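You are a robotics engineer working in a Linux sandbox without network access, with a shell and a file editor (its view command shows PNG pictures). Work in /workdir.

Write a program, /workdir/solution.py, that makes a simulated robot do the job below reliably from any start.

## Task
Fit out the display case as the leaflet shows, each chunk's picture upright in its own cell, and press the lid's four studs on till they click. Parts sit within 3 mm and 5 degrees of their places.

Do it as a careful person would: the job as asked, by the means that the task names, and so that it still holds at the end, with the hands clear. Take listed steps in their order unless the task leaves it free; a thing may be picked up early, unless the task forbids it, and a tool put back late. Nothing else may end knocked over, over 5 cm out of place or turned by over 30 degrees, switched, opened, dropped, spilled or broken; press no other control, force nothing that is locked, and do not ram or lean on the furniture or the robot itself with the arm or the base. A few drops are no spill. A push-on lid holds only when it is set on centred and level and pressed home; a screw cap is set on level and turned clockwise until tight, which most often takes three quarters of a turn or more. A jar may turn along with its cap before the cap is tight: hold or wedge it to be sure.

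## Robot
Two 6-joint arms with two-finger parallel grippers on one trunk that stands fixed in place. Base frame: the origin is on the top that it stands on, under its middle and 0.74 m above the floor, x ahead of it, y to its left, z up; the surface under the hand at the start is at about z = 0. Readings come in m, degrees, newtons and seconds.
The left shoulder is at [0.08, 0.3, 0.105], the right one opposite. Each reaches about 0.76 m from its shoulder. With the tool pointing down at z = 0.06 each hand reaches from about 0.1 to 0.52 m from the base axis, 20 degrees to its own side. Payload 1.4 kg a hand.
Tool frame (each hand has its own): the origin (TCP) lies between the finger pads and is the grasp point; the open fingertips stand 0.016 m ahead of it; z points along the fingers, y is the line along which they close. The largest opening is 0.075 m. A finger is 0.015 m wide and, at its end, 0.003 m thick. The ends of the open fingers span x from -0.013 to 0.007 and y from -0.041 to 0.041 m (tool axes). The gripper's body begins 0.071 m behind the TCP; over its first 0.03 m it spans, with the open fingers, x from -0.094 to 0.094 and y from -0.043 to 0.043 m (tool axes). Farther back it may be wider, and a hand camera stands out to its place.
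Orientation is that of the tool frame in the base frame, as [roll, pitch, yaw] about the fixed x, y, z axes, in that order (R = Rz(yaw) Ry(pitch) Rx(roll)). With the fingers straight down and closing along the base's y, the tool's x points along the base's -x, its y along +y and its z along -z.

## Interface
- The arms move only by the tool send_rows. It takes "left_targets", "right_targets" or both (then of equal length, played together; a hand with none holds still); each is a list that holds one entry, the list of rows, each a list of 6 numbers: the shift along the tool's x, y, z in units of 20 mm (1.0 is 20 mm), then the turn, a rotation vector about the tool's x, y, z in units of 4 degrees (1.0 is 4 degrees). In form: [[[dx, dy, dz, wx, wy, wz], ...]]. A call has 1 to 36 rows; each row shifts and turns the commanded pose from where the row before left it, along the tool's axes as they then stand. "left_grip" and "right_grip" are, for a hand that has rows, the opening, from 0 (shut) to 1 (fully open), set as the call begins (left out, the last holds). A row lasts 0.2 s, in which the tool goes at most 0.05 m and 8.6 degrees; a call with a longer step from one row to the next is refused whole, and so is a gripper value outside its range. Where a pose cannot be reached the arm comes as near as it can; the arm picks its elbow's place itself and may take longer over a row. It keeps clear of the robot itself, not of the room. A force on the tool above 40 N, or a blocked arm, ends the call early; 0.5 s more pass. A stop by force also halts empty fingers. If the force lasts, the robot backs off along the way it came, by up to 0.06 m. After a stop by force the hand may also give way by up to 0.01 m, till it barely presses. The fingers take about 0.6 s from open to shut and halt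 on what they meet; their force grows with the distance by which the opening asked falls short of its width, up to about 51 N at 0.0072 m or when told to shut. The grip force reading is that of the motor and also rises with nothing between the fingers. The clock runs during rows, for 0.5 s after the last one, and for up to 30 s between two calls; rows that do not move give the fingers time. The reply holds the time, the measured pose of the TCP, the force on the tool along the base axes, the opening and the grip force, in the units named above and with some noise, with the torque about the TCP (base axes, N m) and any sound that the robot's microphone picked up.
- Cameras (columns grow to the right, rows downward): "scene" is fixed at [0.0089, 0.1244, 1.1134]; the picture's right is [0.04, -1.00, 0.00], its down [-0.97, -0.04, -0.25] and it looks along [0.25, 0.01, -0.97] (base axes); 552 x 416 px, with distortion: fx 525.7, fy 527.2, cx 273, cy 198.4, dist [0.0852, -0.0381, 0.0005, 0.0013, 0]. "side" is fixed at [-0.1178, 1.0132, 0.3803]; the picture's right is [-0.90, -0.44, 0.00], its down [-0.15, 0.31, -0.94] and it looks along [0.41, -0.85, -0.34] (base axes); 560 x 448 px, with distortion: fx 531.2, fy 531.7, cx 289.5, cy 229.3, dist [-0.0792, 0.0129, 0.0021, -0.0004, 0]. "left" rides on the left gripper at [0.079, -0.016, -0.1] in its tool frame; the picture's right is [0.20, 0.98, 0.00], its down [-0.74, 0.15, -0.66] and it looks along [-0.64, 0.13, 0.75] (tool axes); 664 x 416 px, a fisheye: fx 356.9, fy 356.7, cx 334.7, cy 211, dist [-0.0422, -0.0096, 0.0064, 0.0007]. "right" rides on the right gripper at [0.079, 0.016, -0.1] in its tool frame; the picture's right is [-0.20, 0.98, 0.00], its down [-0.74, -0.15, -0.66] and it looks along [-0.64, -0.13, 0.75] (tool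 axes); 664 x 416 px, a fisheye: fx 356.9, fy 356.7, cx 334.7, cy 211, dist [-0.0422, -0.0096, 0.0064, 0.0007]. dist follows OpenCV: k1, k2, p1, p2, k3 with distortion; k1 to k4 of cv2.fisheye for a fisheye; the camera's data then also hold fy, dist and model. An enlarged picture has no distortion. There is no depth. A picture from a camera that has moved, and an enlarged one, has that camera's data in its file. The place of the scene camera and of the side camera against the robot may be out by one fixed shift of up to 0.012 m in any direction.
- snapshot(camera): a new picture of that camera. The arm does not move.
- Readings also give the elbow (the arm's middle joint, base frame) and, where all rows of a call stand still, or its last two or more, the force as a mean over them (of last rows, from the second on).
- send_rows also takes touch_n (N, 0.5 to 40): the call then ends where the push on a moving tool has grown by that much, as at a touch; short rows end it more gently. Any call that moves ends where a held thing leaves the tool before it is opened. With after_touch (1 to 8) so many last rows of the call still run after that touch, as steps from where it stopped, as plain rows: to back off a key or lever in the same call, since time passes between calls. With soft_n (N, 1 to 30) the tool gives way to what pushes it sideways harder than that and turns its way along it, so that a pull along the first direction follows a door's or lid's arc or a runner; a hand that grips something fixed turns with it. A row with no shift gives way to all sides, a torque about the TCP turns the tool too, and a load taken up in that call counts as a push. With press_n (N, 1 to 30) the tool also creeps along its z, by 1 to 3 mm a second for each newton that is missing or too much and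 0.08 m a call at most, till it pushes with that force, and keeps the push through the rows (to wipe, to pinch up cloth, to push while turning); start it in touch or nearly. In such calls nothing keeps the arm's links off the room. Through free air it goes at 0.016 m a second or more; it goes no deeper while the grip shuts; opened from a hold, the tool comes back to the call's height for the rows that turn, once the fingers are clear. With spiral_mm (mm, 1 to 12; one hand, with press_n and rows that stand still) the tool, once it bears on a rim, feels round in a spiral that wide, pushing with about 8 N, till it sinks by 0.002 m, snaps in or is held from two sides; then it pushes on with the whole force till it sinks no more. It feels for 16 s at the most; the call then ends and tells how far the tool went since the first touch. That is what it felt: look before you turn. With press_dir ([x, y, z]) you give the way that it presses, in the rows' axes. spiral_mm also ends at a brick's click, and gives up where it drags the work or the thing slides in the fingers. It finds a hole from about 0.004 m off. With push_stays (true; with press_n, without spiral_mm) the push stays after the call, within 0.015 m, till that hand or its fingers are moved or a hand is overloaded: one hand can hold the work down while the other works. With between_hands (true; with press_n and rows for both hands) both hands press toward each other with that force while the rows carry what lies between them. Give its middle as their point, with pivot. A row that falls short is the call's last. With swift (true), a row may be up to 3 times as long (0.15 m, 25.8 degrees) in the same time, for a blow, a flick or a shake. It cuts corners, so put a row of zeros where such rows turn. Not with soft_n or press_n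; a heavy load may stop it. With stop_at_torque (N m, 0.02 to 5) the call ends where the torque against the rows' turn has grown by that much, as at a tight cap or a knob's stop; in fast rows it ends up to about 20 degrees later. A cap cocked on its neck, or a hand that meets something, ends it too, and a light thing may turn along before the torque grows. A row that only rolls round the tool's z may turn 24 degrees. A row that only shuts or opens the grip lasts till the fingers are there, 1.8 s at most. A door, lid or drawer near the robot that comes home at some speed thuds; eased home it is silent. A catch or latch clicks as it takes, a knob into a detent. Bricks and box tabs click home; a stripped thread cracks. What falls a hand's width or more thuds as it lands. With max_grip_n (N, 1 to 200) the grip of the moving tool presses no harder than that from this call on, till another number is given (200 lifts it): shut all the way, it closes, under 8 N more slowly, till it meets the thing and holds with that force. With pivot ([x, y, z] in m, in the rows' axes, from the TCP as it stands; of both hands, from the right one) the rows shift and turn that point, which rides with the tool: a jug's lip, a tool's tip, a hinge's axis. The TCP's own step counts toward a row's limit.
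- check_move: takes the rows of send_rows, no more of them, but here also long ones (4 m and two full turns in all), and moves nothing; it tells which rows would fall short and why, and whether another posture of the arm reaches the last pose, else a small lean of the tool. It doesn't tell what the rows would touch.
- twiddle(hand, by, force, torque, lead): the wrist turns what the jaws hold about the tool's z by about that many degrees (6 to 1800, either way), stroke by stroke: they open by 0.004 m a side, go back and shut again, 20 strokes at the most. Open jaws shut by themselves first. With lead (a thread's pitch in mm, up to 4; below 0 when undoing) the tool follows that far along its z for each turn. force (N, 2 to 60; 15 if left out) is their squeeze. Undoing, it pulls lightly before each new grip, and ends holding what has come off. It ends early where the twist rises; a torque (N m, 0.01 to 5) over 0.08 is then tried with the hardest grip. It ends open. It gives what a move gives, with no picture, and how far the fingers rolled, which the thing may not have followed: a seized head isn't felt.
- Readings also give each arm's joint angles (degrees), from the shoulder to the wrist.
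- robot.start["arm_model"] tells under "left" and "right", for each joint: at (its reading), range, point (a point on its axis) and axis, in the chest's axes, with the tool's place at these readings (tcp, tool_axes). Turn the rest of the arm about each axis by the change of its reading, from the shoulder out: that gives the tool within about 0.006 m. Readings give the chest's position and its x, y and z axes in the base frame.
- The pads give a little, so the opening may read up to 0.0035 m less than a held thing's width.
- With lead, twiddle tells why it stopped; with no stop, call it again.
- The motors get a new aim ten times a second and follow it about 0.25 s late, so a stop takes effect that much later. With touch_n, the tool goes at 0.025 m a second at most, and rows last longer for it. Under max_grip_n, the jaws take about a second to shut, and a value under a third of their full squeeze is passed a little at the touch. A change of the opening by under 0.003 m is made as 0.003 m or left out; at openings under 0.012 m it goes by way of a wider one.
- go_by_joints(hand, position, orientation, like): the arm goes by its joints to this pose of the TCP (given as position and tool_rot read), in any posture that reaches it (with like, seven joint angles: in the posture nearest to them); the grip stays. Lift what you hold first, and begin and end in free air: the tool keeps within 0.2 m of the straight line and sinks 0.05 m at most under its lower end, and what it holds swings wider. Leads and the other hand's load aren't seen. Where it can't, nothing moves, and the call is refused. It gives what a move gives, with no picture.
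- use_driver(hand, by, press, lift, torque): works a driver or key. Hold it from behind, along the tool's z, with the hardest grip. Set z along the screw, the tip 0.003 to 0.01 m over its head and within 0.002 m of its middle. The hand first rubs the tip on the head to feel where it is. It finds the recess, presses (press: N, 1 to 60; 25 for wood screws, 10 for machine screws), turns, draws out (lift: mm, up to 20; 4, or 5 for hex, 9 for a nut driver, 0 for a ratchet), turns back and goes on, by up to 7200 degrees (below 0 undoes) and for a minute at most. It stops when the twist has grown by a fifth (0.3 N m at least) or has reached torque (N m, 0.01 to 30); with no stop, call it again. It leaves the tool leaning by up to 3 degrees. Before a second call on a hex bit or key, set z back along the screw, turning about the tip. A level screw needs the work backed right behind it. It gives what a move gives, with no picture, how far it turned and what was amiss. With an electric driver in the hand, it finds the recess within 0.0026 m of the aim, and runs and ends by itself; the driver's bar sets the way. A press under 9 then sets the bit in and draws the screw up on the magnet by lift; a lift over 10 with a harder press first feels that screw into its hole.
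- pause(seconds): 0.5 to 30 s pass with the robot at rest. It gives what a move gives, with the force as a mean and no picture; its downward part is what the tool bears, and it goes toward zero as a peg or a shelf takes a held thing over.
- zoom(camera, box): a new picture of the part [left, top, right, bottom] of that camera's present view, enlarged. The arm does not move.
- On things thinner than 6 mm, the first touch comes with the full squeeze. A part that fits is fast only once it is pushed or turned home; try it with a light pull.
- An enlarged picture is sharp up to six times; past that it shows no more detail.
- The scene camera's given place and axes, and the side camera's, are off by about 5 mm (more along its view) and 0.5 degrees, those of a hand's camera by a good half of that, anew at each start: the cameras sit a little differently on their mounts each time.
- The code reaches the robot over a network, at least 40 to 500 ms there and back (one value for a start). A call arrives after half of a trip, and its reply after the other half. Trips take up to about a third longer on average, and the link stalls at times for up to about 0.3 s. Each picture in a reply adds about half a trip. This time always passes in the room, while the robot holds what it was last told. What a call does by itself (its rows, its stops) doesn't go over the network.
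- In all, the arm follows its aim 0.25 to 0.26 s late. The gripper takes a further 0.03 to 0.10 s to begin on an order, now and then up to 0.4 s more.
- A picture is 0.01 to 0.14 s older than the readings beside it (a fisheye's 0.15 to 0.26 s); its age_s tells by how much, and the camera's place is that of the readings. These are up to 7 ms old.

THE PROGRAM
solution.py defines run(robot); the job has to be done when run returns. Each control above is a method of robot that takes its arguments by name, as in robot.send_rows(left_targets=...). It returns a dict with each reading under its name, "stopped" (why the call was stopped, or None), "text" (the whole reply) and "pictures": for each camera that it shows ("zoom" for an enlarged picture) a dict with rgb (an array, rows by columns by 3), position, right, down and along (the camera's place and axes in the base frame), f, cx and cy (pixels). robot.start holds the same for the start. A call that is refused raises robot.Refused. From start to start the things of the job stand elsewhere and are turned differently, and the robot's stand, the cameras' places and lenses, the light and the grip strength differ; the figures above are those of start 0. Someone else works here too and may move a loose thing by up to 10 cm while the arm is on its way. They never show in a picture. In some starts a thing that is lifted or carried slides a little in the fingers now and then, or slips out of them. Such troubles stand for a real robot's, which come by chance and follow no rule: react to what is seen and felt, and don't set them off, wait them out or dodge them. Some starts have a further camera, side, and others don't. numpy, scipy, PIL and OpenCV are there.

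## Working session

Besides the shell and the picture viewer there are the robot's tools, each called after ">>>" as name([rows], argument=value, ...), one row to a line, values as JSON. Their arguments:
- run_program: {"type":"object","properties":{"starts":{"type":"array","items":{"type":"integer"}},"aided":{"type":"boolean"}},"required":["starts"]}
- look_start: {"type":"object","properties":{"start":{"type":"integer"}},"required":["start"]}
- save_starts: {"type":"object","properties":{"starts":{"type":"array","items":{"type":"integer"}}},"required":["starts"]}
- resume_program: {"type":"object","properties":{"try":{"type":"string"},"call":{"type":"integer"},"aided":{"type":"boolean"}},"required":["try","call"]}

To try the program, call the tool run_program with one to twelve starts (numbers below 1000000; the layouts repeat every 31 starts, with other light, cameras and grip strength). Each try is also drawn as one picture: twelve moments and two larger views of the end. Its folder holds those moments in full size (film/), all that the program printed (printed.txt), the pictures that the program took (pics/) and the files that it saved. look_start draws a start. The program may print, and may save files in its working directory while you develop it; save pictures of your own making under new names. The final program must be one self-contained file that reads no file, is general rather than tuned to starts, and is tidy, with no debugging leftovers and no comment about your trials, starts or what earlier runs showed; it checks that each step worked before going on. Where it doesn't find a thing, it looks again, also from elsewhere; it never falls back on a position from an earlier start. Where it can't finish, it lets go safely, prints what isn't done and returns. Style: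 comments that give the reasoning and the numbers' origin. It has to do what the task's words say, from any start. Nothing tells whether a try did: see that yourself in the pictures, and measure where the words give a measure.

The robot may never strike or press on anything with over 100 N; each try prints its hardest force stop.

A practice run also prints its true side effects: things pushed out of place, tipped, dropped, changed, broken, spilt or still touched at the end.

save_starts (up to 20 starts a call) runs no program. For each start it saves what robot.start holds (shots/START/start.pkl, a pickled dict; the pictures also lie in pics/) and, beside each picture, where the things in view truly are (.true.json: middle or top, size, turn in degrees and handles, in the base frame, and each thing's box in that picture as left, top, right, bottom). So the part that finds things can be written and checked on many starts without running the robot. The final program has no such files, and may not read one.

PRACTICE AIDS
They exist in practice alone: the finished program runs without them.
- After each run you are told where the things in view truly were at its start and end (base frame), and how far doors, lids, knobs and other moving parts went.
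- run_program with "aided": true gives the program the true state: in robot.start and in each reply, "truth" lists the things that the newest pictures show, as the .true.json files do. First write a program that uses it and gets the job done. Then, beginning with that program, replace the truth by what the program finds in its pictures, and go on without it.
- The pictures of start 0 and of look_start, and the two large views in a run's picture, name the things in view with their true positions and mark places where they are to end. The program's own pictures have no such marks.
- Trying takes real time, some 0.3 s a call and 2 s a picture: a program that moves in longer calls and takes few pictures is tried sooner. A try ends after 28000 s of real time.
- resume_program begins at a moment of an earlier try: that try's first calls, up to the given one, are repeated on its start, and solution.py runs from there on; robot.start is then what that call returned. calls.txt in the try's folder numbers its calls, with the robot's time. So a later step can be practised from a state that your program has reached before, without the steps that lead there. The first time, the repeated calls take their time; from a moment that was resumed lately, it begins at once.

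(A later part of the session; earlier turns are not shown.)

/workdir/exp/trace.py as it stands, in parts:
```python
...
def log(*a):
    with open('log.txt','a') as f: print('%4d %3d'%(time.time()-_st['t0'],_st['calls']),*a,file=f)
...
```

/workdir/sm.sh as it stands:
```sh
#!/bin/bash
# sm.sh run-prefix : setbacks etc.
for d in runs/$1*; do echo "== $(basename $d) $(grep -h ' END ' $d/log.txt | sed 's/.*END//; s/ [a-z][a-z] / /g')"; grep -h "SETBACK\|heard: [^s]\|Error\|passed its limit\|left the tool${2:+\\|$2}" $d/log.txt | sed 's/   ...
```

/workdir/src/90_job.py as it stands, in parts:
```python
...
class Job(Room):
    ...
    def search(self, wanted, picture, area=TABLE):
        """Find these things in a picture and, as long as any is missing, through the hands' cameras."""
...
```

>>> run_program(starts=[97,104,115,117,120,122,123,124,125,126,127,128], aided=true)

```text
start 97: the program ran to its end; ended at 1612 s after 804 calls; force stops 0; side effects: none; picture: runs/057_start97/film.png
truly, at the start (base frame, m): display case middle [0.281, 0.072, 0.024], turned 0.0 degrees; long divider middle [0.338, 0.357, 0.019], turned -90.0 degrees; short divider middle [0.242, 0.357, 0.019], turned -90.0 degrees; short divider middle [0.274, 0.357, 0.019], turned -90.0 degrees; short divider middle [0.306, 0.357, 0.019], turned -90.0 degrees; red painted chunk middle [0.181, -0.285, 0.01], turned 78.0 degrees; yellow painted chunk middle [0.294, -0.105, 0.01], turned -62.0 degrees; blue painted chunk middle [0.178, -0.457, 0.01], turned 153.0 degrees; pink painted chunk middle [0.304, -0.382, 0.01], turned 127.0 degrees; green painted chunk middle [0.352, -0.516, 0.01], turned 100.0 degrees; black painted chunk middle [0.283, -0.169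, 0.01], turned -16.0 degrees; orange painted chunk middle [0.277, -0.536, 0.01], turned 30.0 degrees; purple painted chunk middle [0.174, -0.165, 0.01], turned -126.0 degrees; clear lid middle [0.559, -0.336, 0.012], turned 129.0 degrees; press stud middle [0.304, 0.182, 0.008], turned -127.0 degrees; press stud middle [0.446, 0.234, 0.008], turned 18.0 degrees
truly, at the end (base frame, m): display case middle [0.281, 0.07, 0.024], turned 1.0 degrees; long divider middle [0.281, 0.07, 0.022], turned 1.0 degrees; short divider middle [0.349, 0.072, 0.022], turned -89.0 degrees; short divider middle [0.213, 0.069, 0.022], turned -89.0 degrees; short divider middle [0.281, 0.071, 0.022], turned -89.0 degrees; red painted chunk middle [0.179, 0.103, 0.018], turned -1.0 degrees; yellow painted chunk middle [0.247, 0.102, 0.018], turned 1.0 degrees; blue painted chunk middle [0.313, 0.104, 0.018], turned 2.0 degrees; pink painted chunk middle [0.382, 0.104, 0.018], turned 1.0 degrees; green painted chunk middle [0.179, 0.04, 0.018], turned 0.0 degrees; black painted chunk middle [0.248, 0.042, 0.018], turned 1.0 degrees; orange painted chunk middle [0.315, 0.042, 0.018], turned -1.0 degrees; purple painted chunk middle [0.382, 0.042, 0.018], turned 1.0 degrees; clear lid middle [0.281, 0.069, 0.048], turned -179.0 degrees; press stud middle [0.143, 0.003, 0.048], turned -95.0 degrees; press stud middle [0.419, 0.138, 0.048], turned 7.0 degrees
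The display case is fitted out and its studs have clicked.

start 104: the program ran to its end; ended at 1284 s after 654 calls; force stops 0; side effects: none; picture: runs/057_start104/film.png
truly, at the start (base frame, m): display case middle [0.231, 0.161, 0.024], turned -94.0 degrees; long divider middle [0.328, 0.48, 0.019], turned -73.0 degrees; short divider middle [0.237, 0.451, 0.019], turned -73.0 degrees; short divider middle [0.267, 0.461, 0.019], turned -73.0 degrees; short divider middle [0.298, 0.47, 0.019], turned -73.0 degrees; red painted chunk middle [0.321, -0.113, 0.01], turned 106.0 degrees; yellow painted chunk middle [0.283, -0.21, 0.01], turned -178.0 degrees; blue painted chunk middle [0.418, -0.315, 0.01], turned 100.0 degrees; pink painted chunk middle [0.368, 0.205, 0.01], turned 147.0 degrees; green painted chunk middle [0.382, -0.025, 0.01], turned 170.0 degrees; black painted chunk middle [0.224, -0.25, 0.01], turned -29.0 degrees; orange painted chunk middle [0.218, -0.148, 0.01], turned -3.0 degrees; purple painted chunk middle [0.293, -0.42, 0.01], turned -152.0 degrees; clear lid middle [0.538, -0.172, 0.012], turned 168.0 degrees; press stud middle [0.404, 0.326, 0.008], turned 115.0 degrees; press stud middle [0.528, 0.539, 0.008], turned 84.0 degrees
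truly, at the end (base frame, m): display case middle [0.23, 0.161, 0.024], turned -94.0 degrees; long divider middle [0.23, 0.161, 0.022], turned -94.0 degrees; short divider middle [0.225, 0.093, 0.022], turned -4.0 degrees; short divider middle [0.235, 0.229, 0.022], turned -4.0 degrees; short divider middle [0.23, 0.161, 0.022], turned -4.0 degrees; red painted chunk middle [0.269, 0.26, 0.018], turned -95.0 degrees; yellow painted chunk middle [0.265, 0.193, 0.018], turned -94.0 degrees; blue painted chunk middle [0.258, 0.126, 0.018], turned -94.0 degrees; pink painted chunk middle [0.254, 0.058, 0.018], turned -95.0 degrees; green painted chunk middle [0.208, 0.265, 0.018], turned -94.0 degrees; black painted chunk middle [0.201, 0.198, 0.018], turned -94.0 degrees; orange painted chunk middle [0.197, 0.129, 0.018], turned -94.0 degrees; purple painted chunk middle [0.192, 0.062, 0.018], turned -95.0 degrees; clear lid middle [0.23, 0.161, 0.048], turned -94.0 degrees; press stud middle [0.284, 0.017, 0.048], turned -101.0 degrees; press stud middle [0.306, 0.295, 0.048], turned 33.0 degrees
The display case is fitted out and its studs have clicked.

start 115: the program ran to its end; ended at 1370 s after 705 calls; force stops 0; side effects: none; picture: runs/057_start115/film.png
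truly, at the start (base frame, m): display case middle [0.233, -0.118, 0.024], turned 107.0 degrees; long divider middle [0.32, 0.235, 0.019], turned -90.0 degrees; short divider middle [0.224, 0.235, 0.019], turned -90.0 degrees; short divider middle [0.256, 0.235, 0.019], turned -90.0 degrees; short divider middle [0.288, 0.235, 0.019], turned -90.0 degrees; red painted chunk middle [0.319, -0.649, 0.01], turned -67.0 degrees; yellow painted chunk middle [0.169, -0.488, 0.01], turned 144.0 degrees; blue painted chunk middle [0.187, -0.642, 0.01], turned -128.0 degrees; pink painted chunk middle [0.3, -0.463, 0.01], turned 2.0 degrees; green painted chunk middle [0.52, -0.304, 0.01], turned -99.0 degrees; black painted chunk middle [0.403, -0.263, 0.01], turned -121.0 degrees; orange painted chunk middle [0.323, -0.4, 0.01], turned 0.0 degrees; purple painted chunk middle [0.407, -0.1, 0.01], turned -45.0 degrees; clear lid middle [0.506, -0.544, 0.012], turned 122.0 degrees; press stud middle [0.087, 0.103, 0.008], turned 179.0 degrees; press stud middle [0.577, 0.275, 0.008], turned -14.0 degrees
truly, at the end (base frame, m): display case middle [0.233, -0.118, 0.024], turned 107.0 degrees; long divider middle [0.233, -0.118, 0.022], turned -73.0 degrees; short divider middle [0.213, -0.053, 0.022], turned -163.0 degrees; short divider middle [0.252, -0.183, 0.022], turned 17.0 degrees; short divider middle [0.233, -0.118, 0.022], turned 17.0 degrees; red painted chunk middle [0.232, -0.224, 0.018], turned 107.0 degrees; yellow painted chunk middle [0.213, -0.16, 0.018], turned 107.0 degrees; blue painted chunk middle [0.192, -0.096, 0.018], turned 107.0 degrees; pink painted chunk middle [0.174, -0.03, 0.018], turned 107.0 degrees; green painted chunk middle [0.292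, -0.206, 0.018], turned 106.0 degrees; black painted chunk middle [0.272, -0.142, 0.018], turned 106.0 degrees; orange painted chunk middle [0.252, -0.077, 0.018], turned 106.0 degrees; purple painted chunk middle [0.232, -0.013, 0.018], turned 107.0 degrees; clear lid middle [0.232, -0.117, 0.048], turned 107.0 degrees; press stud middle [0.255, 0.034, 0.048], turned 12.0 degrees; press stud middle [0.13, -0.004, 0.048], turned -148.0 degrees
The display case is fitted out and its studs have clicked.

start 117: the program ran to its end; ended at 1545 s after 722 calls; force stops 0; side effects: none; picture: runs/057_start117/film.png
truly, at the start (base frame, m): display case middle [0.333, -0.023, 0.024], turned 99.0 degrees; long divider middle [0.371, 0.352, 0.019], turned -88.0 degrees; short divider middle [0.275, 0.349, 0.019], turned -88.0 degrees; short divider middle [0.307, 0.35, 0.019], turned -88.0 degrees; short divider middle [0.339, 0.351, 0.019], turned -88.0 degrees; red painted chunk middle [0.49, -0.141, 0.01], turned 46.0 degrees; yellow painted chunk middle [0.376, -0.223, 0.01], turned 151.0 degrees; blue painted chunk middle [0.318, -0.421, 0.01], turned -19.0 degrees; pink painted chunk middle [0.176, -0.061, 0.01], turned 156.0 degrees; green painted chunk middle [0.17, -0.219, 0.01], turned 119.0 degrees; black painted chunk middle [0.261, -0.528, 0.01], turned 112.0 degrees; orange painted chunk middle [0.391, -0.565, 0.01], turned -131.0 degrees; purple painted chunk middle [0.211, -0.384, 0.01], turned -154.0 degrees; clear lid middle [0.509, -0.366, 0.012], turned 84.0 degrees; press stud middle [0.084, 0.091, 0.008], turned 161.0 degrees; press stud middle [0.255, 0.228, 0.008], turned -10.0 degrees
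truly, at the end (base frame, m): display case middle [0.334, -0.026, 0.024], turned 99.0 degrees; long divider middle [0.334, -0.026, 0.022], turned -81.0 degrees; short divider middle [0.324, 0.041, 0.022], turned 9.0 degrees; short divider middle [0.345, -0.093, 0.022], turned -171.0 degrees; short divider middle [0.334, -0.026, 0.022], turned 9.0 degrees; red painted chunk middle [0.319, -0.131, 0.018], turned 98.0 degrees; yellow painted chunk middle [0.309, -0.064, 0.018], turned 98.0 degrees; blue painted chunk middle [0.299, 0.003, 0.018], turned 99.0 degrees; pink painted chunk middle [0.288, 0.07, 0.018], turned 99.0 degrees; green painted chunk middle [0.379, -0.123, 0.018], turned 98.0 degrees; black painted chunk middle [0.368, -0.055, 0.018], turned 99.0 degrees; orange painted chunk middle [0.36, 0.012, 0.018], turned 98.0 degrees; purple painted chunk middle [0.349, 0.079, 0.018], turned 99.0 degrees; clear lid middle [0.335, -0.027, 0.048], turned -81.0 degrees; press stud middle [0.291, -0.174, 0.048], turned -100.0 degrees; press stud middle [0.248, 0.101, 0.048], turned -167.0 degrees
The display case is fitted out and its studs have clicked.

start 120: the program ran to its end; ended at 1391 s after 700 calls; force stops 0; side effects: none; picture: runs/057_start120/film.png
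truly, at the start (base frame, m): display case middle [0.306, 0.116, 0.024], turned 9.0 degrees; long divider middle [0.319, 0.394, 0.019], turned -73.0 degrees; short divider middle [0.227, 0.366, 0.019], turned -73.0 degrees; short divider middle [0.257, 0.375, 0.019], turned -73.0 degrees; short divider middle [0.288, 0.385, 0.019], turned -73.0 degrees; red painted chunk middle [0.252, -0.109, 0.01], turned 163.0 degrees; yellow painted chunk middle [0.398, -0.308, 0.01], turned -171.0 degrees; blue painted chunk middle [0.207, -0.034, 0.01], turned -84.0 degrees; pink painted chunk middle [0.438, -0.084, 0.01], turned -162.0 degrees; green painted chunk middle [0.084, -0.121, 0.01], turned -147.0 degrees; black painted chunk middle [0.156, -0.269, 0.01], turned 151.0 degrees; orange painted chunk middle [0.194, -0.205, 0.01], turned -105.0 degrees; purple painted chunk middle [0.346, -0.138, 0.01], turned 123.0 degrees; clear lid middle [0.56, -0.318, 0.012], turned -72.0 degrees; press stud middle [0.464, 0.607, 0.008], turned -94.0 degrees; press stud middle [0.389, 0.431, 0.008], turned 51.0 degrees
truly, at the end (base frame, m): display case middle [0.306, 0.115, 0.024], turned 9.0 degrees; long divider middle [0.306, 0.115, 0.022], turned 9.0 degrees; short divider middle [0.373, 0.125, 0.022], turned -81.0 degrees; short divider middle [0.239, 0.105, 0.022], turned -81.0 degrees; short divider middle [0.306, 0.115, 0.022], turned -81.0 degrees; red painted chunk middle [0.2, 0.131, 0.018], turned 9.0 degrees; yellow painted chunk middle [0.267, 0.141, 0.018], turned 9.0 degrees; blue painted chunk middle [0.334, 0.153, 0.018], turned 9.0 degrees; pink painted chunk middle [0.401, 0.164, 0.018], turned 9.0 degrees; green painted chunk middle [0.209, 0.071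, 0.018], turned 8.0 degrees; black painted chunk middle [0.277, 0.081, 0.018], turned 10.0 degrees; orange painted chunk middle [0.345, 0.091, 0.018], turned 9.0 degrees; purple painted chunk middle [0.41, 0.103, 0.018], turned 9.0 degrees; clear lid middle [0.307, 0.115, 0.048], turned -171.0 degrees; press stud middle [0.454, 0.072, 0.048], turned -88.0 degrees; press stud middle [0.434, 0.2, 0.048], turned 73.0 degrees
Not fitted: pink chunk, purple chunk

start 122: the program ran to its end; ended at 1613 s after 766 calls; force stops 0; side effects: none; picture: runs/057_start122/film.png
truly, at the start (base frame, m): display case middle [0.351, 0.208, 0.024], turned -87.0 degrees; long divider middle [0.425, 0.555, 0.019], turned -95.0 degrees; short divider middle [0.329, 0.564, 0.019], turned -95.0 degrees; short divider middle [0.361, 0.561, 0.019], turned -95.0 degrees; short divider middle [0.393, 0.558, 0.019], turned -95.0 degrees; red painted chunk middle [0.451, -0.232, 0.01], turned 151.0 degrees; yellow painted chunk middle [0.215, 0.075, 0.01], turned -155.0 degrees; blue painted chunk middle [0.167, -0.106, 0.01], turned -9.0 degrees; pink painted chunk middle [0.475, 0.151, 0.01], turned 6.0 degrees; green painted chunk middle [0.148, -0.176, 0.01], turned -111.0 degrees; black painted chunk middle [0.205, -0.291, 0.01], turned -19.0 degrees; orange painted chunk middle [0.298, -0.275, 0.01], turned 60.0 degrees; purple painted chunk middle [0.328, -0.077, 0.01], turned -139.0 degrees; clear lid middle [0.556, -0.083, 0.012], turned -10.0 degrees; press stud middle [0.365, 0.444, 0.008], turned 167.0 degrees; press stud middle [0.245, 0.332, 0.008], turned -23.0 degrees
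truly, at the end (base frame, m): display case middle [0.349, 0.207, 0.024], turned -88.0 degrees; long divider middle [0.349, 0.207, 0.022], turned 92.0 degrees; short divider middle [0.352, 0.139, 0.022], turned -178.0 degrees; short divider middle [0.346, 0.275, 0.022], turned -178.0 degrees; short divider middle [0.349, 0.207, 0.022], turned -178.0 degrees; red painted chunk middle [0.375, 0.309, 0.018], turned -87.0 degrees; yellow painted chunk middle [0.378, 0.242, 0.018], turned -88.0 degrees; blue painted chunk middle [0.383, 0.175, 0.018], turned -88.0 degrees; pink painted chunk middle [0.385, 0.105, 0.018], turned -88.0 degrees; green painted chunk middle [0.315, 0.307, 0.018], turned -88.0 degrees; black painted chunk middle [0.317, 0.239, 0.018], turned -87.0 degrees; orange painted chunk middle [0.32, 0.172, 0.018], turned -87.0 degrees; purple painted chunk middle [0.325, 0.105, 0.018], turned -88.0 degrees; clear lid middle [0.349, 0.207, 0.048], turned 92.0 degrees; press stud middle [0.408, 0.348, 0.048], turned 139.0 degrees; press stud middle [0.278, 0.343, 0.048], turned 157.0 degrees
The display case is fitted out and its studs have clicked.

start 123: the program ran to its end; ended at 1321 s after 725 calls; force stops 0; side effects: none; picture: runs/057_start123/film.png
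truly, at the start (base frame, m): display case middle [0.345, 0.159, 0.024], turned -87.0 degrees; long divider middle [0.359, 0.463, 0.019], turned -68.0 degrees; short divider middle [0.27, 0.428, 0.019], turned -68.0 degrees; short divider middle [0.3, 0.44, 0.019], turned -68.0 degrees; short divider middle [0.329, 0.452, 0.019], turned -68.0 degrees; red painted chunk middle [0.176, -0.067, 0.01], turned 76.0 degrees; yellow painted chunk middle [0.221, 0.178, 0.01], turned -109.0 degrees; blue painted chunk middle [0.215, -0.23, 0.01], turned -12.0 degrees; pink painted chunk middle [0.228, 0.0, 0.01], turned 59.0 degrees; green painted chunk middle [0.121, 0.155, 0.01], turned 139.0 degrees; black painted chunk middle [0.169, -0.18, 0.01], turned 0.0 degrees; orange painted chunk middle [0.204, 0.081, 0.01], turned 10.0 degrees; purple painted chunk middle [0.299, -0.038, 0.01], turned 113.0 degrees; clear lid middle [0.522, -0.188, 0.012], turned 135.0 degrees; press stud middle [0.452, 0.33, 0.008], turned 176.0 degrees; press stud middle [0.498, 0.28, 0.008], turned 119.0 degrees
truly, at the end (base frame, m): display case middle [0.343, 0.158, 0.024], turned -86.0 degrees; long divider middle [0.343, 0.158, 0.022], turned -86.0 degrees; short divider middle [0.348, 0.09, 0.022], turned 4.0 degrees; short divider middle [0.339, 0.226, 0.022], turned 4.0 degrees; short divider middle [0.343, 0.158, 0.022], turned 4.0 degrees; red painted chunk middle [0.369, 0.26, 0.018], turned -87.0 degrees; yellow painted chunk middle [0.374, 0.194, 0.018], turned -86.0 degrees; blue painted chunk middle [0.378, 0.126, 0.018], turned -87.0 degrees; pink painted chunk middle [0.381, 0.059, 0.018], turned -86.0 degrees; green painted chunk middle [0.305, 0.258, 0.018], turned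 -87.0 degrees; black painted chunk middle [0.311, 0.19, 0.018], turned -86.0 degrees; orange painted chunk middle [0.316, 0.123, 0.018], turned -87.0 degrees; purple painted chunk middle [0.32, 0.055, 0.018], turned -86.0 degrees; clear lid middle [0.343, 0.158, 0.048], turned 94.0 degrees; press stud middle [0.417, 0.024, 0.048], turned 150.0 degrees; press stud middle [0.269, 0.293, 0.048], turned 51.0 degrees
The display case is fitted out and its studs have clicked.

start 124: the program ran to its end; ended at 1897 s after 817 calls; force stops 0; side effects: none; picture: runs/057_start124/film.png
truly, at the start (base frame, m): display case middle [0.363, 0.103, 0.024], turned -176.0 degrees; long divider middle [0.249, 0.432, 0.019], turned -110.0 degrees; short divider middle [0.159, 0.465, 0.019], turned -110.0 degrees; short divider middle [0.189, 0.454, 0.019], turned -110.0 degrees; short divider middle [0.219, 0.443, 0.019], turned -110.0 degrees; red painted chunk middle [0.191, 0.226, 0.01], turned -88.0 degrees; yellow painted chunk middle [0.093, 0.0, 0.01], turned 175.0 degrees; blue painted chunk middle [0.348, -0.129, 0.01], turned 149.0 degrees; pink painted chunk middle [0.434, 0.325, 0.01], turned 30.0 degrees; green painted chunk middle [0.15, -0.174, 0.01], turned 97.0 degrees; black painted chunk middle [0.329, -0.037, 0.01], turned 19.0 degrees; orange painted chunk middle [0.321, -0.21, 0.01], turned -28.0 degrees; purple painted chunk middle [0.228, -0.159, 0.01], turned 4.0 degrees; clear lid middle [0.559, -0.132, 0.012], turned -2.0 degrees; press stud middle [0.098, 0.561, 0.008], turned 155.0 degrees; press stud middle [0.407, 0.451, 0.008], turned -112.0 degrees
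truly, at the end (base frame, m): display case middle [0.365, 0.105, 0.024], turned -175.0 degrees; long divider middle [0.365, 0.105, 0.022], turned -175.0 degrees; short divider middle [0.297, 0.099, 0.022], turned -85.0 degrees; short divider middle [0.433, 0.111, 0.022], turned 95.0 degrees; short divider middle [0.365, 0.105, 0.022], turned 95.0 degrees; red painted chunk middle [0.468, 0.082, 0.018], turned -176.0 degrees; yellow painted chunk middle [0.401, 0.077, 0.018], turned -175.0 degrees; blue painted chunk middle [0.334, 0.07, 0.018], turned -175.0 degrees; pink painted chunk middle [0.265, 0.064, 0.018], turned -176.0 degrees; green painted chunk middle [0.463, 0.144, 0.018], turned -175.0 degrees; black painted chunk middle [0.397, 0.137, 0.018], turned -175.0 degrees; orange painted chunk middle [0.328, 0.131, 0.018], turned -177.0 degrees; purple painted chunk middle [0.261, 0.126, 0.018], turned -176.0 degrees; clear lid middle [0.365, 0.105, 0.048], turned 5.0 degrees; press stud middle [0.221, 0.158, 0.048], turned 40.0 degrees; press stud middle [0.232, 0.028, 0.048], turned 27.0 degrees
The display case is fitted out and its studs have clicked.

start 125: the program ran to its end; ended at 1474 s after 726 calls; force stops 0; side effects: none; picture: runs/057_start125/film.png
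truly, at the start (base frame, m): display case middle [0.324, 0.163, 0.024], turned 95.0 degrees; long divider middle [0.276, 0.564, 0.019], turned -72.0 degrees; short divider middle [0.185, 0.535, 0.019], turned -72.0 degrees; short divider middle [0.215, 0.545, 0.019], turned -72.0 degrees; short divider middle [0.246, 0.555, 0.019], turned -72.0 degrees; red painted chunk middle [0.346, -0.095, 0.01], turned 104.0 degrees; yellow painted chunk middle [0.403, -0.307, 0.01], turned 31.0 degrees; blue painted chunk middle [0.127, -0.156, 0.01], turned -120.0 degrees; pink painted chunk middle [0.147, 0.204, 0.01], turned 130.0 degrees; green painted chunk middle [0.461, 0.051, 0.01], turned -102.0 degrees; black painted chunk middle [0.097, 0.061, 0.01], turned -80.0 degrees; orange painted chunk middle [0.376, -0.229, 0.01], turned 106.0 degrees; purple painted chunk middle [0.182, 0.075, 0.01], turned -81.0 degrees; clear lid middle [0.557, -0.104, 0.012], turned -175.0 degrees; press stud middle [0.46, 0.257, 0.008], turned 160.0 degrees; press stud middle [0.172, 0.362, 0.008], turned 110.0 degrees
truly, at the end (base frame, m): display case middle [0.323, 0.162, 0.024], turned 95.0 degrees; long divider middle [0.323, 0.162, 0.022], turned 95.0 degrees; short divider middle [0.317, 0.229, 0.022], turned -175.0 degrees; short divider middle [0.329, 0.094, 0.022], turned -175.0 degrees; short divider middle [0.323, 0.162, 0.022], turned -175.0 degrees; red painted chunk middle [0.301, 0.057, 0.018], turned 95.0 degrees; yellow painted chunk middle [0.295, 0.124, 0.018], turned 95.0 degrees; blue painted chunk middle [0.288, 0.191, 0.018], turned 95.0 degrees; pink painted chunk middle [0.284, 0.261, 0.018], turned 95.0 degrees; green painted chunk middle [0.362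, 0.062, 0.018], turned 96.0 degrees; black painted chunk middle [0.357, 0.132, 0.018], turned 96.0 degrees; orange painted chunk middle [0.35, 0.199, 0.018], turned 95.0 degrees; purple painted chunk middle [0.344, 0.266, 0.018], turned 96.0 degrees; clear lid middle [0.323, 0.162, 0.048], turned -85.0 degrees; press stud middle [0.271, 0.017, 0.048], turned 119.0 degrees; press stud middle [0.375, 0.306, 0.048], turned 174.0 degrees
The display case is fitted out and its studs have clicked.

start 126: the program ran to its end; ended at 1415 s after 680 calls; force stops 0; side effects: none; picture: runs/057_start126/film.png
truly, at the start (base frame, m): display case middle [0.325, -0.19, 0.024], turned 101.0 degrees; long divider middle [0.336, 0.135, 0.019], turned -72.0 degrees; short divider middle [0.245, 0.105, 0.019], turned -72.0 degrees; short divider middle [0.275, 0.115, 0.019], turned -72.0 degrees; short divider middle [0.306, 0.125, 0.019], turned -72.0 degrees; red painted chunk middle [0.277, -0.436, 0.01], turned -55.0 degrees; yellow painted chunk middle [0.095, -0.608, 0.01], turned -172.0 degrees; blue painted chunk middle [0.333, -0.546, 0.01], turned -15.0 degrees; pink painted chunk middle [0.177, -0.464, 0.01], turned 157.0 degrees; green painted chunk middle [0.125, -0.353, 0.01], turned 84.0 degrees; black painted chunk middle [0.468, -0.327, 0.01], turned 15.0 degrees; orange painted chunk middle [0.521, -0.574, 0.01], turned -161.0 degrees; purple painted chunk middle [0.436, -0.656, 0.01], turned 129.0 degrees; clear lid middle [0.529, -0.454, 0.012], turned -177.0 degrees; press stud middle [0.218, 0.009, 0.008], turned 19.0 degrees; press stud middle [0.141, -0.047, 0.008], turned -63.0 degrees
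truly, at the end (base frame, m): display case middle [0.323, -0.19, 0.024], turned 100.0 degrees; long divider middle [0.323, -0.19, 0.022], turned -80.0 degrees; short divider middle [0.311, -0.123, 0.022], turned -170.0 degrees; short divider middle [0.335, -0.257, 0.022], turned -170.0 degrees; short divider middle [0.323, -0.19, 0.022], turned -170.0 degrees; red painted chunk middle [0.31, -0.296, 0.018], turned 99.0 degrees; yellow painted chunk middle [0.299, -0.23, 0.018], turned 100.0 degrees; blue painted chunk middle [0.287, -0.163, 0.018], turned 100.0 degrees; pink painted chunk middle [0.274, -0.096, 0.018], turned 100.0 degrees; green painted chunk middle [0.372, -0.286, 0.018], turned 100.0 degrees; black painted chunk middle [0.359, -0.218, 0.018], turned 101.0 degrees; orange painted chunk middle [0.348, -0.152, 0.018], turned 100.0 degrees; purple painted chunk middle [0.334, -0.085, 0.018], turned 99.0 degrees; clear lid middle [0.322, -0.19, 0.048], turned -80.0 degrees; press stud middle [0.283, -0.338, 0.048], turned 89.0 degrees; press stud middle [0.411, -0.316, 0.048], turned 66.0 degrees
The display case is fitted out and its studs have clicked.

start 127: the program ran to its end; ended at 1791 s after 736 calls; force stops 0; side effects: none; picture: runs/057_start127/film.png
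truly, at the start (base frame, m): display case middle [0.329, 0.183, 0.024], turned 47.0 degrees; long divider middle [0.358, 0.52, 0.019], turned -90.0 degrees; short divider middle [0.262, 0.52, 0.019], turned -90.0 degrees; short divider middle [0.294, 0.52, 0.019], turned -90.0 degrees; short divider middle [0.326, 0.52, 0.019], turned -90.0 degrees; red painted chunk middle [0.217, -0.201, 0.01], turned 177.0 degrees; yellow painted chunk middle [0.333, -0.162, 0.01], turned -55.0 degrees; blue painted chunk middle [0.266, -0.124, 0.01], turned 14.0 degrees; pink painted chunk middle [0.345, -0.345, 0.01], turned -103.0 degrees; green painted chunk middle [0.212, -0.269, 0.01], turned 17.0 degrees; black painted chunk middle [0.321, -0.025, 0.01], turned 51.0 degrees; orange painted chunk middle [0.173, -0.093, 0.01], turned 142.0 degrees; purple painted chunk middle [0.254, -0.03, 0.01], turned -106.0 degrees; clear lid middle [0.528, -0.166, 0.012], turned -126.0 degrees; press stud middle [0.45, 0.398, 0.008], turned 136.0 degrees; press stud middle [0.324, 0.685, 0.008], turned -68.0 degrees
truly, at the end (base frame, m): display case middle [0.329, 0.183, 0.024], turned 47.0 degrees; long divider middle [0.329, 0.183, 0.022], turned 47.0 degrees; short divider middle [0.376, 0.232, 0.022], turned 136.0 degrees; short divider middle [0.282, 0.134, 0.022], turned 136.0 degrees; short divider middle [0.329, 0.183, 0.022], turned 136.0 degrees; red painted chunk middle [0.236, 0.129, 0.018], turned 47.0 degrees; yellow painted chunk middle [0.283, 0.18, 0.018], turned 47.0 degrees; blue painted chunk middle [0.329, 0.229, 0.018], turned 47.0 degrees; pink painted chunk middle [0.375, 0.277, 0.018], turned 48.0 degrees; green painted chunk middle [0.283, 0.088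, 0.018], turned 47.0 degrees; black painted chunk middle [0.326, 0.139, 0.018], turned 47.0 degrees; orange painted chunk middle [0.373, 0.188, 0.018], turned 47.0 degrees; purple painted chunk middle [0.422, 0.236, 0.018], turned 48.0 degrees; clear lid middle [0.329, 0.184, 0.048], turned -133.0 degrees; press stud middle [0.377, 0.329, 0.048], turned -88.0 degrees; press stud middle [0.186, 0.127, 0.048], turned -8.0 degrees
The display case is fitted out and its studs have clicked.

start 128: the program ran to its end; ended at 1509 s after 682 calls; force stops 0; side effects: none; picture: runs/057_start128/film.png
truly, at the start (base frame, m): display case middle [0.281, 0.072, 0.024], turned 0.0 degrees; long divider middle [0.338, 0.357, 0.019], turned -90.0 degrees; short divider middle [0.242, 0.357, 0.019], turned -90.0 degrees; short divider middle [0.274, 0.357, 0.019], turned -90.0 degrees; short divider middle [0.306, 0.357, 0.019], turned -90.0 degrees; red painted chunk middle [0.181, -0.285, 0.01], turned 78.0 degrees; yellow painted chunk middle [0.294, -0.105, 0.01], turned -62.0 degrees; blue painted chunk middle [0.178, -0.457, 0.01], turned 153.0 degrees; pink painted chunk middle [0.304, -0.382, 0.01], turned 127.0 degrees; green painted chunk middle [0.352, -0.516, 0.01], turned 100.0 degrees; black painted chunk middle [0.283, -0.169, 0.01], turned -16.0 degrees; orange painted chunk middle [0.277, -0.536, 0.01], turned 30.0 degrees; purple painted chunk middle [0.174, -0.165, 0.01], turned -126.0 degrees; clear lid middle [0.559, -0.336, 0.012], turned 129.0 degrees; press stud middle [0.304, 0.182, 0.008], turned -127.0 degrees; press stud middle [0.446, 0.234, 0.008], turned 18.0 degrees
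truly, at the end (base frame, m): display case middle [0.281, 0.073, 0.024], turned 0.0 degrees; long divider middle [0.281, 0.073, 0.022], turned 0.0 degrees; short divider middle [0.349, 0.072, 0.022], turned -90.0 degrees; short divider middle [0.213, 0.073, 0.022], turned -90.0 degrees; short divider middle [0.281, 0.073, 0.022], turned -90.0 degrees; red painted chunk middle [0.18, 0.106, 0.018], turned -1.0 degrees; yellow painted chunk middle [0.248, 0.105, 0.018], turned -1.0 degrees; blue painted chunk middle [0.316, 0.104, 0.018], turned -1.0 degrees; pink painted chunk middle [0.383, 0.103, 0.018], turned 0.0 degrees; green painted chunk middle [0.179, 0.043, 0.018], turned -1.0 degrees; black painted chunk middle [0.246, 0.041, 0.018], turned 0.0 degrees; orange painted chunk middle [0.315, 0.042, 0.018], turned 0.0 degrees; purple painted chunk middle [0.382, 0.041, 0.018], turned 0.0 degrees; clear lid middle [0.28, 0.072, 0.048], turned 180.0 degrees; press stud middle [0.143, 0.138, 0.048], turned -126.0 degrees; press stud middle [0.421, 0.137, 0.048], turned 4.0 degrees
The display case is fitted out and its studs have clicked.
```

```bash
cd /workdir; ./sm.sh 057 | cut -c1-125; grep -c JOLT runs/057_*/log.txt | tr '\n' ' ' | sed 's/runs.057_start//g; s/.log.txt//g'; echo; cat ch2.py
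```

```text
== 057_start104  1.1/-1 1.7/0 1.2/0 0.9/-1 1.8/0 1.0/0 0.4/0 0.6/-1
 839 242 SETBACK#1 the black chunk was not where it had been @ place fetch take_up take sight_part sight expect
 957 308 r  the held thing left the tool
 957 308 SETBACK#2 the right arm was held up @ place fetch take_up take withdraw move follow
== 057_start115  1.3/0 0.5/0 2.0/0 0.7/0 0.7/-1 0.8/-1 0.9/-1 1.8/0
 725 230 SETBACK#1 the pink chunk was not where it had been @ place fetch take_up take sight_part sight expect
1198 500 r  the held thing left the tool
1198 500 SETBACK#2 the right arm was held up @ place fetch take_up take withdraw move follow
== 057_start117  0.7/-1 0.5/-1 1.0/0 0.6/0 1.9/-1 2.0/0 0.8/-1 0.7/0
 437 102 SETBACK#1 the short divider 2 does not sit in its place @ place check_seated
== 057_start120  1.4/0 0.9/0 2.2/0 2.6/0 2.8/-1 2.0/1 1.4/0 3.1/0
 513 150 SETBACK#1 the fingers missed the yellow chunk @ place fetch take_up take
 521 152 SETBACK#2 the yellow chunk was not where it had been @ place fetch take_up take sight_part sight expect
 835 274 SETBACK#3 the green chunk does not sit in its place @ place check_seated
 969 349 SETBACK#4 the orange chunk does not sit in its place @ place check_seated
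== 057_start122  1.7/1 0.8/0 2.0/0 1.9/0 1.0/0 0.9/1 0.8/1 3.6/0
 752 217 SETBACK#1 the blue chunk does not sit in its place @ place check_seated
1180 454 l  the held thing left the tool
1180 454 SETBACK#2 the left arm was held up @ lift_lid take_up put_down travel follow
1738 719 SETBACK#3 the stud 4 was not where it had been @ place fetch take_up take sight_part sight
== 057_start123  2.9/-1 2.4/0 1.7/-1 0.6/0 0.4/-1 1.3/0 1.9/-1 1.2/0
 900 327 r  the held thing left the tool
 900 327 SETBACK#1 the right arm was held up @ place fetch take_up take withdraw move follow
 922 341 r  the held thing left the tool
 922 341 SETBACK#2 the right arm was held up @ place fetch take_up put_down travel follow
== 057_start124  1.7/-1 0.6/0 1.2/0 1.6/-1 1.2/0 2.0/0 2.0/-2 1.0/-1
 174 33 l  the held thing left the tool
 174 33 SETBACK#1 the left arm was held up @ place bring travel follow
 451 121 l  the held thing left the tool
 451 121 SETBACK#2 the left arm was held up @ place bring travel follow
== 057_start125  0.7/0 1.4/0 2.5/0 0.8/0 1.3/1 1.2/1 1.0/0 1.0/1
 959 308 SETBACK#1 the black chunk does not sit in its place @ place check_seated
== 057_start126  0.2/-1 1.3/0 1.2/0 1.3/0 1.2/0 0.4/1 0.9/0 2.0/-1
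== 057_start127  0.9/0 0.7/0 0.5/0 2.0/1 1.2/0 3.2/0 2.3/0 0.9/1
 804 159 SETBACK#1 the red chunk does not sit in its place @ place check_seated
== 057_start128  2.2/-1 1.4/-1 1.0/-1 1.0/0 1.0/-1 1.4/0 0.0/0 1.4/0
== 057_start97  3.8/-2 1.7/0 2.8/1 1.3/0 2.8/-1 3.6/0 2.5/-2 2.0/0
 697 139 SETBACK#1 the red chunk was not where it had been @ place fetch take_up take sight_part sight expect
104:0 115:0 117:1 120:0 122:0 123:0 124:1 125:0 126:1 127:1 128:0 97:1 
# ch2.py prefix.. : true displacement of chunks relative to the case by the lid stage and the stud stage
import pickle,sys,glob
import numpy as np
CH='red yellow blue pink green black orange purple'.split()
N=np.array([((k%4-1.5)*68+1j*(0.5-k//4)*62) for k in range(8)])
def state(D):
    c=D['display case'][0]; z=lambda t:(t['centre'][0]+1j*t['centre'][1])*1000
    S=D['short divider']; pts=np.array([z(t) for t in S+D['long divider']+[c]]); m=pts.mean()
    y0=np.radians(c['yaw']); loc=(pts-m)*np.exp(-1j*y0); dy=(loc.imag*loc.real).sum()/(loc.real**2).sum()
    y=y0+0.7*dy
    return (np.array([z(D[k+' painted chunk'][0]) for k in CH])-m)*np.exp(-1j*y)-N,m,np.degrees(y)
for pre in sys.argv[1:]:
  for d in sorted(glob.glob('runs/%s*'%pre)):
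    try: f=open(d+'/meas.pkl','rb')
    except Exception: continue
    D={}; S={}
    while 1:
        try: m=pickle.load(f)
        except EOFError: break
        E={}
        for t in m['truth'] or []: E.setdefault(t['name'],[]).append(t)
        D.update({k:v for k,v in E.items() if len(v)>=len(D.get(k,[]))})
        k='a' if m['name']=='lid' else 'b' if m['name']=='pin' else None
        if k and k not in S: S[k]=state(D)
    if 'b' not in S: continue
    S['c']=state(D); a,b,c=S['a'],S['b'],S['c']
    print(d[5:].ljust(13),'before %.1f | lid moved %.1f (case %.1f %+.1f) | studs moved %.1f (case %.1f %+.1f) | end %.1f'%(abs(a[0]).max(),np.sort(abs(b[0]-a[0]))[-4:].mean(),abs(b[1]-a[1]),b[2]-a[2],np.sort(abs(c[0]-b[0]))[-4:].mean(),abs(c[1]-b[1]),c[2]-b[2],abs(c[0]).max()))
```

```bash
cd /workdir && grep -h "inspected" runs/057_start120/log.txt | tail -16 | cut -c1-100; awk '/plan stud 4/{p=1} p' runs/057_start120/log.txt | grep -v "in hand" | sed 's/ sd .*//; s/  */ /g' | tail -52 | cut -c1-140
```

```text
1321 551 inspected red chunk [-0.91 -0.39 -0.   -0.    0.    1.16]
1321 551 inspected yellow chunk [-0.92 -0.93  0.    0.    0.01  0.25]
1321 551 inspected blue chunk [-0.59  1.07 -0.    0.    0.   -0.05]
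1321 551 inspected pink chunk [-0.9   1.15  0.    0.    0.   -0.55]
1321 551 inspected green chunk [-1.19  1.07 -0.    0.    0.01 -0.76]
1321 551 inspected black chunk [-0.02  0.14  0.   -0.01  0.01  0.85]
1321 551 inspected orange chunk [ 1.1   0.23 -0.   -0.   -0.    0.39]
1321 551 inspected purple chunk [-0.76  1.47 -0.01  0.    0.    0.19]
1676 686 inspected red chunk [-0.55 -0.39 -0.   -0.    0.   -0.75]
1676 686 inspected yellow chunk [-0.88 -0.41  0.    0.    0.01  0.91]
1676 686 inspected blue chunk [-0.5   1.93 -0.    0.    0.   -0.14]
1676 686 inspected pink chunk [-1.65  2.7   0.    0.    0.   -0.01]
1677 686 inspected green chunk [-0.51  1.41 -0.    0.    0.01 -0.19]
1677 686 inspected black chunk [ 0.    1.07  0.   -0.01  0.01  0.73]
1677 686 inspected orange chunk [ 0.17  1.48 -0.   -0.   -0.    0.6 ]
1677 686 inspected purple chunk [-1.48  3.4  -0.01  0.    0.    0.22]
1611 668 fit#512 stud 4 left 1 share 0.94 n 46 d [-0.05 -0.05 0.05 0.03 0.96 -0.36]
1611 668 line up [-0.76 1.23 9.29 -0.02 0.53 -0.01] 1.2331410594511456
1614 669 send l 14 {} [450.8 67.2 74.2] F [0.6, -0.7, 0.6] gap 0.0146 head pan, tilt: [7.4, 58.8]
1615 670 fit#513 case left 1 share 0.92 n 311 d [ 0.2 0.2 -0.02 0.1 0.05 0.14]
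1616 671 fit#514 pin left 1 share 0.77 n 23 d [-0.24 0.11 0.57 -0.05 -0.05 0. ]
1616 671 fit#515 stud 4 left 1 share 0.97 n 48 d [-0.03 -0. 0.01 0.05 0.71 -0.64]
1616 671 line up [ 0.39 -1.6 13.85 -0.13 -0.01 -0.08] 1.6137789742289865
1620 672 send l 14 {} [450.2 67.6 72.8] F [-0.8, -0.1, -0.1] gap 0.0146 head pan, tilt: [7.4, 58.8]
1621 673 fit#516 case left 1 share 0.93 n 314 d [-0.59 -0.53 0.11 0.03 0.09 -0.14]
1622 674 fit#517 pin left 1 share 0.84 n 22 d [-1.05 -0.76 0.94 -0.09 -0.09 -0.08]
1622 674 fit#518 stud 4 left 1 share 0.95 n 47 d [-0.47 -0.17 -0.1 -0.87 3.3 -0.28]
1622 674 line up [ 0.04 -0.41 12.33 -0.39 1.3 -0.05] 0.4157014758346694
1625 675 send l 4 {} [449.7 67.7 69.3] F [0.02, 0.1, -0.47] gap 0.0146 head pan, tilt: [7.4, 58.8]
1634 676 send l 15 {'press_n': 3} [449.4 67.6 62.7] F [1.42, -1.6, 2.83] gap 0.0146 head pan, tilt: [7.4, 58.8]
1634 676 touch [-0.67 -0.23 2.26 -0.48 0.37 0.07]
1634 676 sought [-0.67 -0.23 2.26 -0.48 0.37 0.07]
1640 677 send l 7 {} [449.6 67. 61.9] F [-2.64, 0.88, 4.2] gap 0.0146 head pan, tilt: [7.4, 58.8]
1640 677 leant 11 [ 0.2 -0.62 -0.78 0.16 0.08 -0.02] [ 0.02 -0.04 0.03]
1647 678 send l 7 {} [448.7 68. 59.3] F [-0.05, -0.57, 17.26] gap 0.0146 head pan, tilt: [7.4, 58.8]
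1647 678 leant 17 [-0.72 0.38 -3.38 0.37 0.07 -0.04] [ 0.05 -0.07 -0.03]
1654 679 send l 7 {} [448.9 68.7 57.9] F [-1.09, -0.62, 19.8] gap 0.0146 head pan, tilt: [7.4, 58.8] heard: snap
1654 679 leant 22 [-0.49 1.04 -4.74 0.64 0.53 0.06] [ 0.11 -0.12 0.02]
1661 680 send l 7 {} [449.1 68.3 59.7] F [-2.01, 0.96, 5.12] gap 0.0146 head pan, tilt: [7.4, 58.8]
1667 681 send l 7 {} [448.7 67.8 60.7] F [1.83, -1.96, 5.58] gap 0.0146 head pan, tilt: [7.4, 58.8]
1667 681 eased [-0.73 0.15 -2. 0.58 -0.16 -0. ] [ 0.23 -0.02 0.03]
1671 682 send l 5 {'left_grip': 0.43} [449.6 68.4 61.6] F [-0.01, -0.22, 0.18] gap 0.0316 head pan, tilt: [7.4, 58.8]
1672 683 send l 7 {} [434.5 66.2 99.8] F [-0.06, -0.12, -0.72] gap 0.0316 head pan, tilt: [7.4, 58.8]
1673 684 fit#519 case left 1 share 0.95 n 339 d [-0.29 -0.62 0.52 -0.17 0.05 -0.14]
1673 684 fit#520 stud 4 left 1 share 0.94 n 68 d [ 2.43 -0.28 -0.17 -0.39 -0.6 -2.71]
1673 684 LEFT stud 4 [ 0.3 -0.2 0.8 -0.2 -0.1 0.1] max 0.8 TRUE [ 0.5 -0.2 8.5] yaw 83 tilt 0
1675 685 send l 15 {'left_grip': 1.0} [286.3 178.9 180. ] F [0.84, -0.48, 0.71] gap 0.075 head pan, tilt: [7.4, 58.8]
1676 686 fit#521 case left 1 share 0.95 n 803 d [ 0.86 -0.03 -1.94 0.13 0.36 0.08]
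1676 686 fit#522 red chunk left 1 share 0.49 n 2285 d [ 0.18 0.37 -0.13 0.01 -0.03 -2.57]
1676 686 fit#523 red chunk left 1 share 0.49 n 2285 d [-0.2 0.35 -1.05 0.1 -0.05 -3.29]
1676 686 inspected red chunk [-0.55 -0.39 -0. -0. 0. -0.75]
1676 686 fit#524 yellow chunk left 1 share 0.66 n 2285 d [ 0.17 0.56 0.41 -0.03 -0.03 0.75]
1676 686 inspected yellow chunk [-0.88 -0.41 0. 0. 0.01 0.91]
1676 686 fit#525 blue chunk left 1 share 0.88 n 2285 d [-0.04 0.98 -0.57 0.06 0.07 -0.09]
1676 686 inspected blue chunk [-0.5 1.93 -0. 0. 0. -0.14]
1676 686 fit#526 pink chunk left 1 share 0.90 n 2285 d [-0.62 1.32 -0.36 0.07 0.07 0.48]
1676 686 inspected pink chunk [-1.65 2.7 0. 0. 0. -0.01]
1677 686 fit#527 green chunk left 1 share 0.82 n 2285 d [ 1.16 0.3 0.6 -0.04 0.06 0.83]
1677 686 inspected green chunk [-0.51 1.41 -0. 0. 0.01 -0.19]
1677 686 fit#528 black chunk left 1 share 0.87 n 2285 d [0.49 0.86 0.06 0.01 0.03 0.02]
1677 686 inspected black chunk [ 0. 1.07 0. -0.01 0.01 0.73]
1677 686 fit#529 orange chunk left 1 share 0.76 n 2285 d [-0.76 1.09 -1.03 0.09 0.16 0.29]
1677 686 inspected orange chunk [ 0.17 1.48 -0. -0. -0. 0.6 ]
1677 686 fit#530 purple chunk left 1 share 0.90 n 2285 d [-0.09 1.6 -1.5 0.11 0.23 0.1 ]
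1677 686 inspected purple chunk [-1.48 3.4 -0.01 0. 0. 0.22]
1679 687 send l 21 {} [303.3 344.3 170. ] F [0.17, -0.37, 0.61] gap 0.075 head pan, tilt: [7.4, 58.8]
1680 687 END re 1.4/0 ye 0.9/0 bl 2.2/0 pi 2.6/0 gr 2.8/-1 bl 2.0/1 or 1.4/0 pu 3.1/0
1680 687 DONE
```

```bash
cd /workdir && export OMP_NUM_THREADS=1 PYTHONPATH=.:$PYTHONPATH && cat > ch3.py <<'E'
# ch3.py prefix : chunk shift over the stud stage as inspected (first/last through-lid inspection)
import sys,glob,re,numpy as np
for pre in sys.argv[1:]:
  for d in sorted(glob.glob('runs/%s*'%pre)):
    A={};B={};stud=False
    for l in open(d+'/log.txt'):
        if ' plan stud' in l: stud=True
        m=re.search(r'inspected (\w+) chunk \[(.*)\]',l)
        if m: (B if stud else A)[m.group(1)]=np.array(m.group(2).split(),float)[:2]
    K=[k for k in A if k in B]
    if K: print(d[5:].ljust(13),'before %.1f after %.1f shift'%(max(np.hypot(*A[k]) for k in K),max(np.hypot(*B[k]) for k in K)),' '.join('%4.1f,%4.1f |'%tuple(B[k]-A[k]) for k in K if k in('red','pink','green','purple')),'max %.1f'%max(np.hypot(*(B[k]-A[k])) for k in K))
E
python ch3.py 053 057; grep -h JOLT runs/057_*/log.txt | cut -c1-200
```

```text
053_start108  before 1.1 after 1.4 shift  0.1,-0.2 | -0.2, 0.4 |  0.6,-0.5 |  0.1,-0.2 | max 1.1
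053_start112  before 1.4 after 1.5 shift  0.1,-0.0 |  0.3, 0.1 | -0.2,-0.1 |  0.1,-0.1 | max 0.3
053_start114  before 2.1 after 2.2 shift  0.4,-0.0 | -0.1, 0.1 |  0.4, 0.8 | -0.4, 0.2 | max 0.9
053_start116  before 1.5 after 1.4 shift -0.5,-0.4 |  0.4, 0.1 |  0.0,-0.2 |  0.3, 0.1 | max 0.6
053_start117  before 1.5 after 3.6 shift -1.7, 1.4 |  0.1,-0.8 | -1.0, 0.1 |  0.4, 0.5 | max 2.2
053_start118  before 1.5 after 2.1 shift -0.4,-0.0 | -0.2, 0.1 |  0.3,-0.1 | -0.2,-0.3 | max 0.8
053_start119  before 1.9 after 1.7 shift  0.0,-0.1 | -0.2, 0.0 |  0.3,-0.1 |  0.1,-0.1 | max 0.3
053_start121  before 1.7 after 1.9 shift -0.2,-0.2 |  0.1, 0.3 |  0.1,-0.2 |  0.1, 0.1 | max 0.3
057_start104  before 1.5 after 1.5 shift -0.2, 0.0 | -0.2,-0.1 |  0.2, 0.1 | -0.1,-0.1 | max 0.3
057_start115  before 1.5 after 1.6 shift  0.0, 0.0 | -0.1,-0.1 |  0.4,-0.7 |  0.7,-0.0 | max 0.8
057_start117  before 1.3 after 1.8 shift -0.4, 0.1 |  0.1,-0.0 | -0.5, 0.2 |  0.2,-0.3 | max 0.6
057_start120  before 1.7 after 3.7 shift  0.4, 0.0 | -0.7, 1.6 |  0.7, 0.3 | -0.7, 1.9 | max 2.1
057_start122  before 1.6 after 2.7 shift -0.2, 0.3 | -0.1, 1.0 |  0.2, 0.2 | -0.2, 1.6 | max 1.7
057_start123  before 1.8 after 1.6 shift -0.2,-0.0 | -0.2,-1.2 | -0.1,-0.1 |  0.3, 0.3 | max 1.2
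057_start124  before 2.1 after 2.0 shift -0.3, 0.2 |  0.1,-0.1 | -0.0, 0.0 |  0.1,-0.2 | max 0.5
057_start125  before 1.6 after 1.6 shift -0.1,-0.2 |  0.2,-0.1 |  0.0,-0.1 | -0.0, 0.0 | max 0.2
057_start126  before 1.6 after 1.8 shift -0.1,-0.8 |  0.4,-0.6 | -0.3,-0.9 |  0.1,-0.4 | max 1.3
057_start127  before 2.1 after 2.0 shift -0.4, 0.3 | -0.1,-0.1 | -0.5,-0.0 |  0.2,-0.1 | max 0.5
057_start128  before 2.1 after 2.0 shift  0.2, 0.7 |  0.0, 0.2 |  0.1, 0.1 |  0.1, 0.6 | max 0.7
057_start97   before 1.7 after 2.6 shift  0.5, 1.0 |  0.1, 0.1 | -0.1, 1.5 |  0.2, 0.2 | max 1.5
1769 658 JOLT {dis: [-1,0,0,0],red: [-2,0,0,-1],yel: [-1,0,0,0],blu: [-1,0,0,0],pin: [-1,-1,0,0],gre: [-1,0,0,-1],bla: [-1,0,0,0],ora: [0,0,0,-1],pur: [0,-1,0,0]}
1257 464 JOLT {dis: [2,2,0,1],red: [0,-2,0,357],yel: [1,-1,0,1],blu: [1,-1,0,1],pin: [1,-1,0,0],gre: [1,-3,0,-1],bla: [1,-1,0,-2],ora: [1,-1,0,-1],pur: [0,0,0,-1]}
1747 655 JOLT {dis: [-2,0,0,0],red: [-1,0,0,-1],yel: [-1,1,0,-1],blu: [-1,0,0,0],pin: [0,0,0,-1],gre: [-1,-1,0,0],bla: [-1,0,0,0],ora: [-1,0,0,0],pur: [0,0,0,-1]}
1266 393 JOLT {dis: [-1,1,0,0],red: [-1,1,0,0],yel: [2,-2,0,1],blu: [1,-1,0,1],pin: [0,1,0,0],gre: [-1,1,0,0],bla: [3,-1,0,2],ora: [1,0,0,1],pur: [0,1,0,1]}
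1331 490 JOLT {dis: [0,-1,0,1],red: [0,0,0,-1],yel: [0,0,0,2],blu: [0,0,0,2],pin: [0,1,0,0],gre: [0,2,0,0],bla: [0,1,0,-1],pur: [0,1,0,1]}
```

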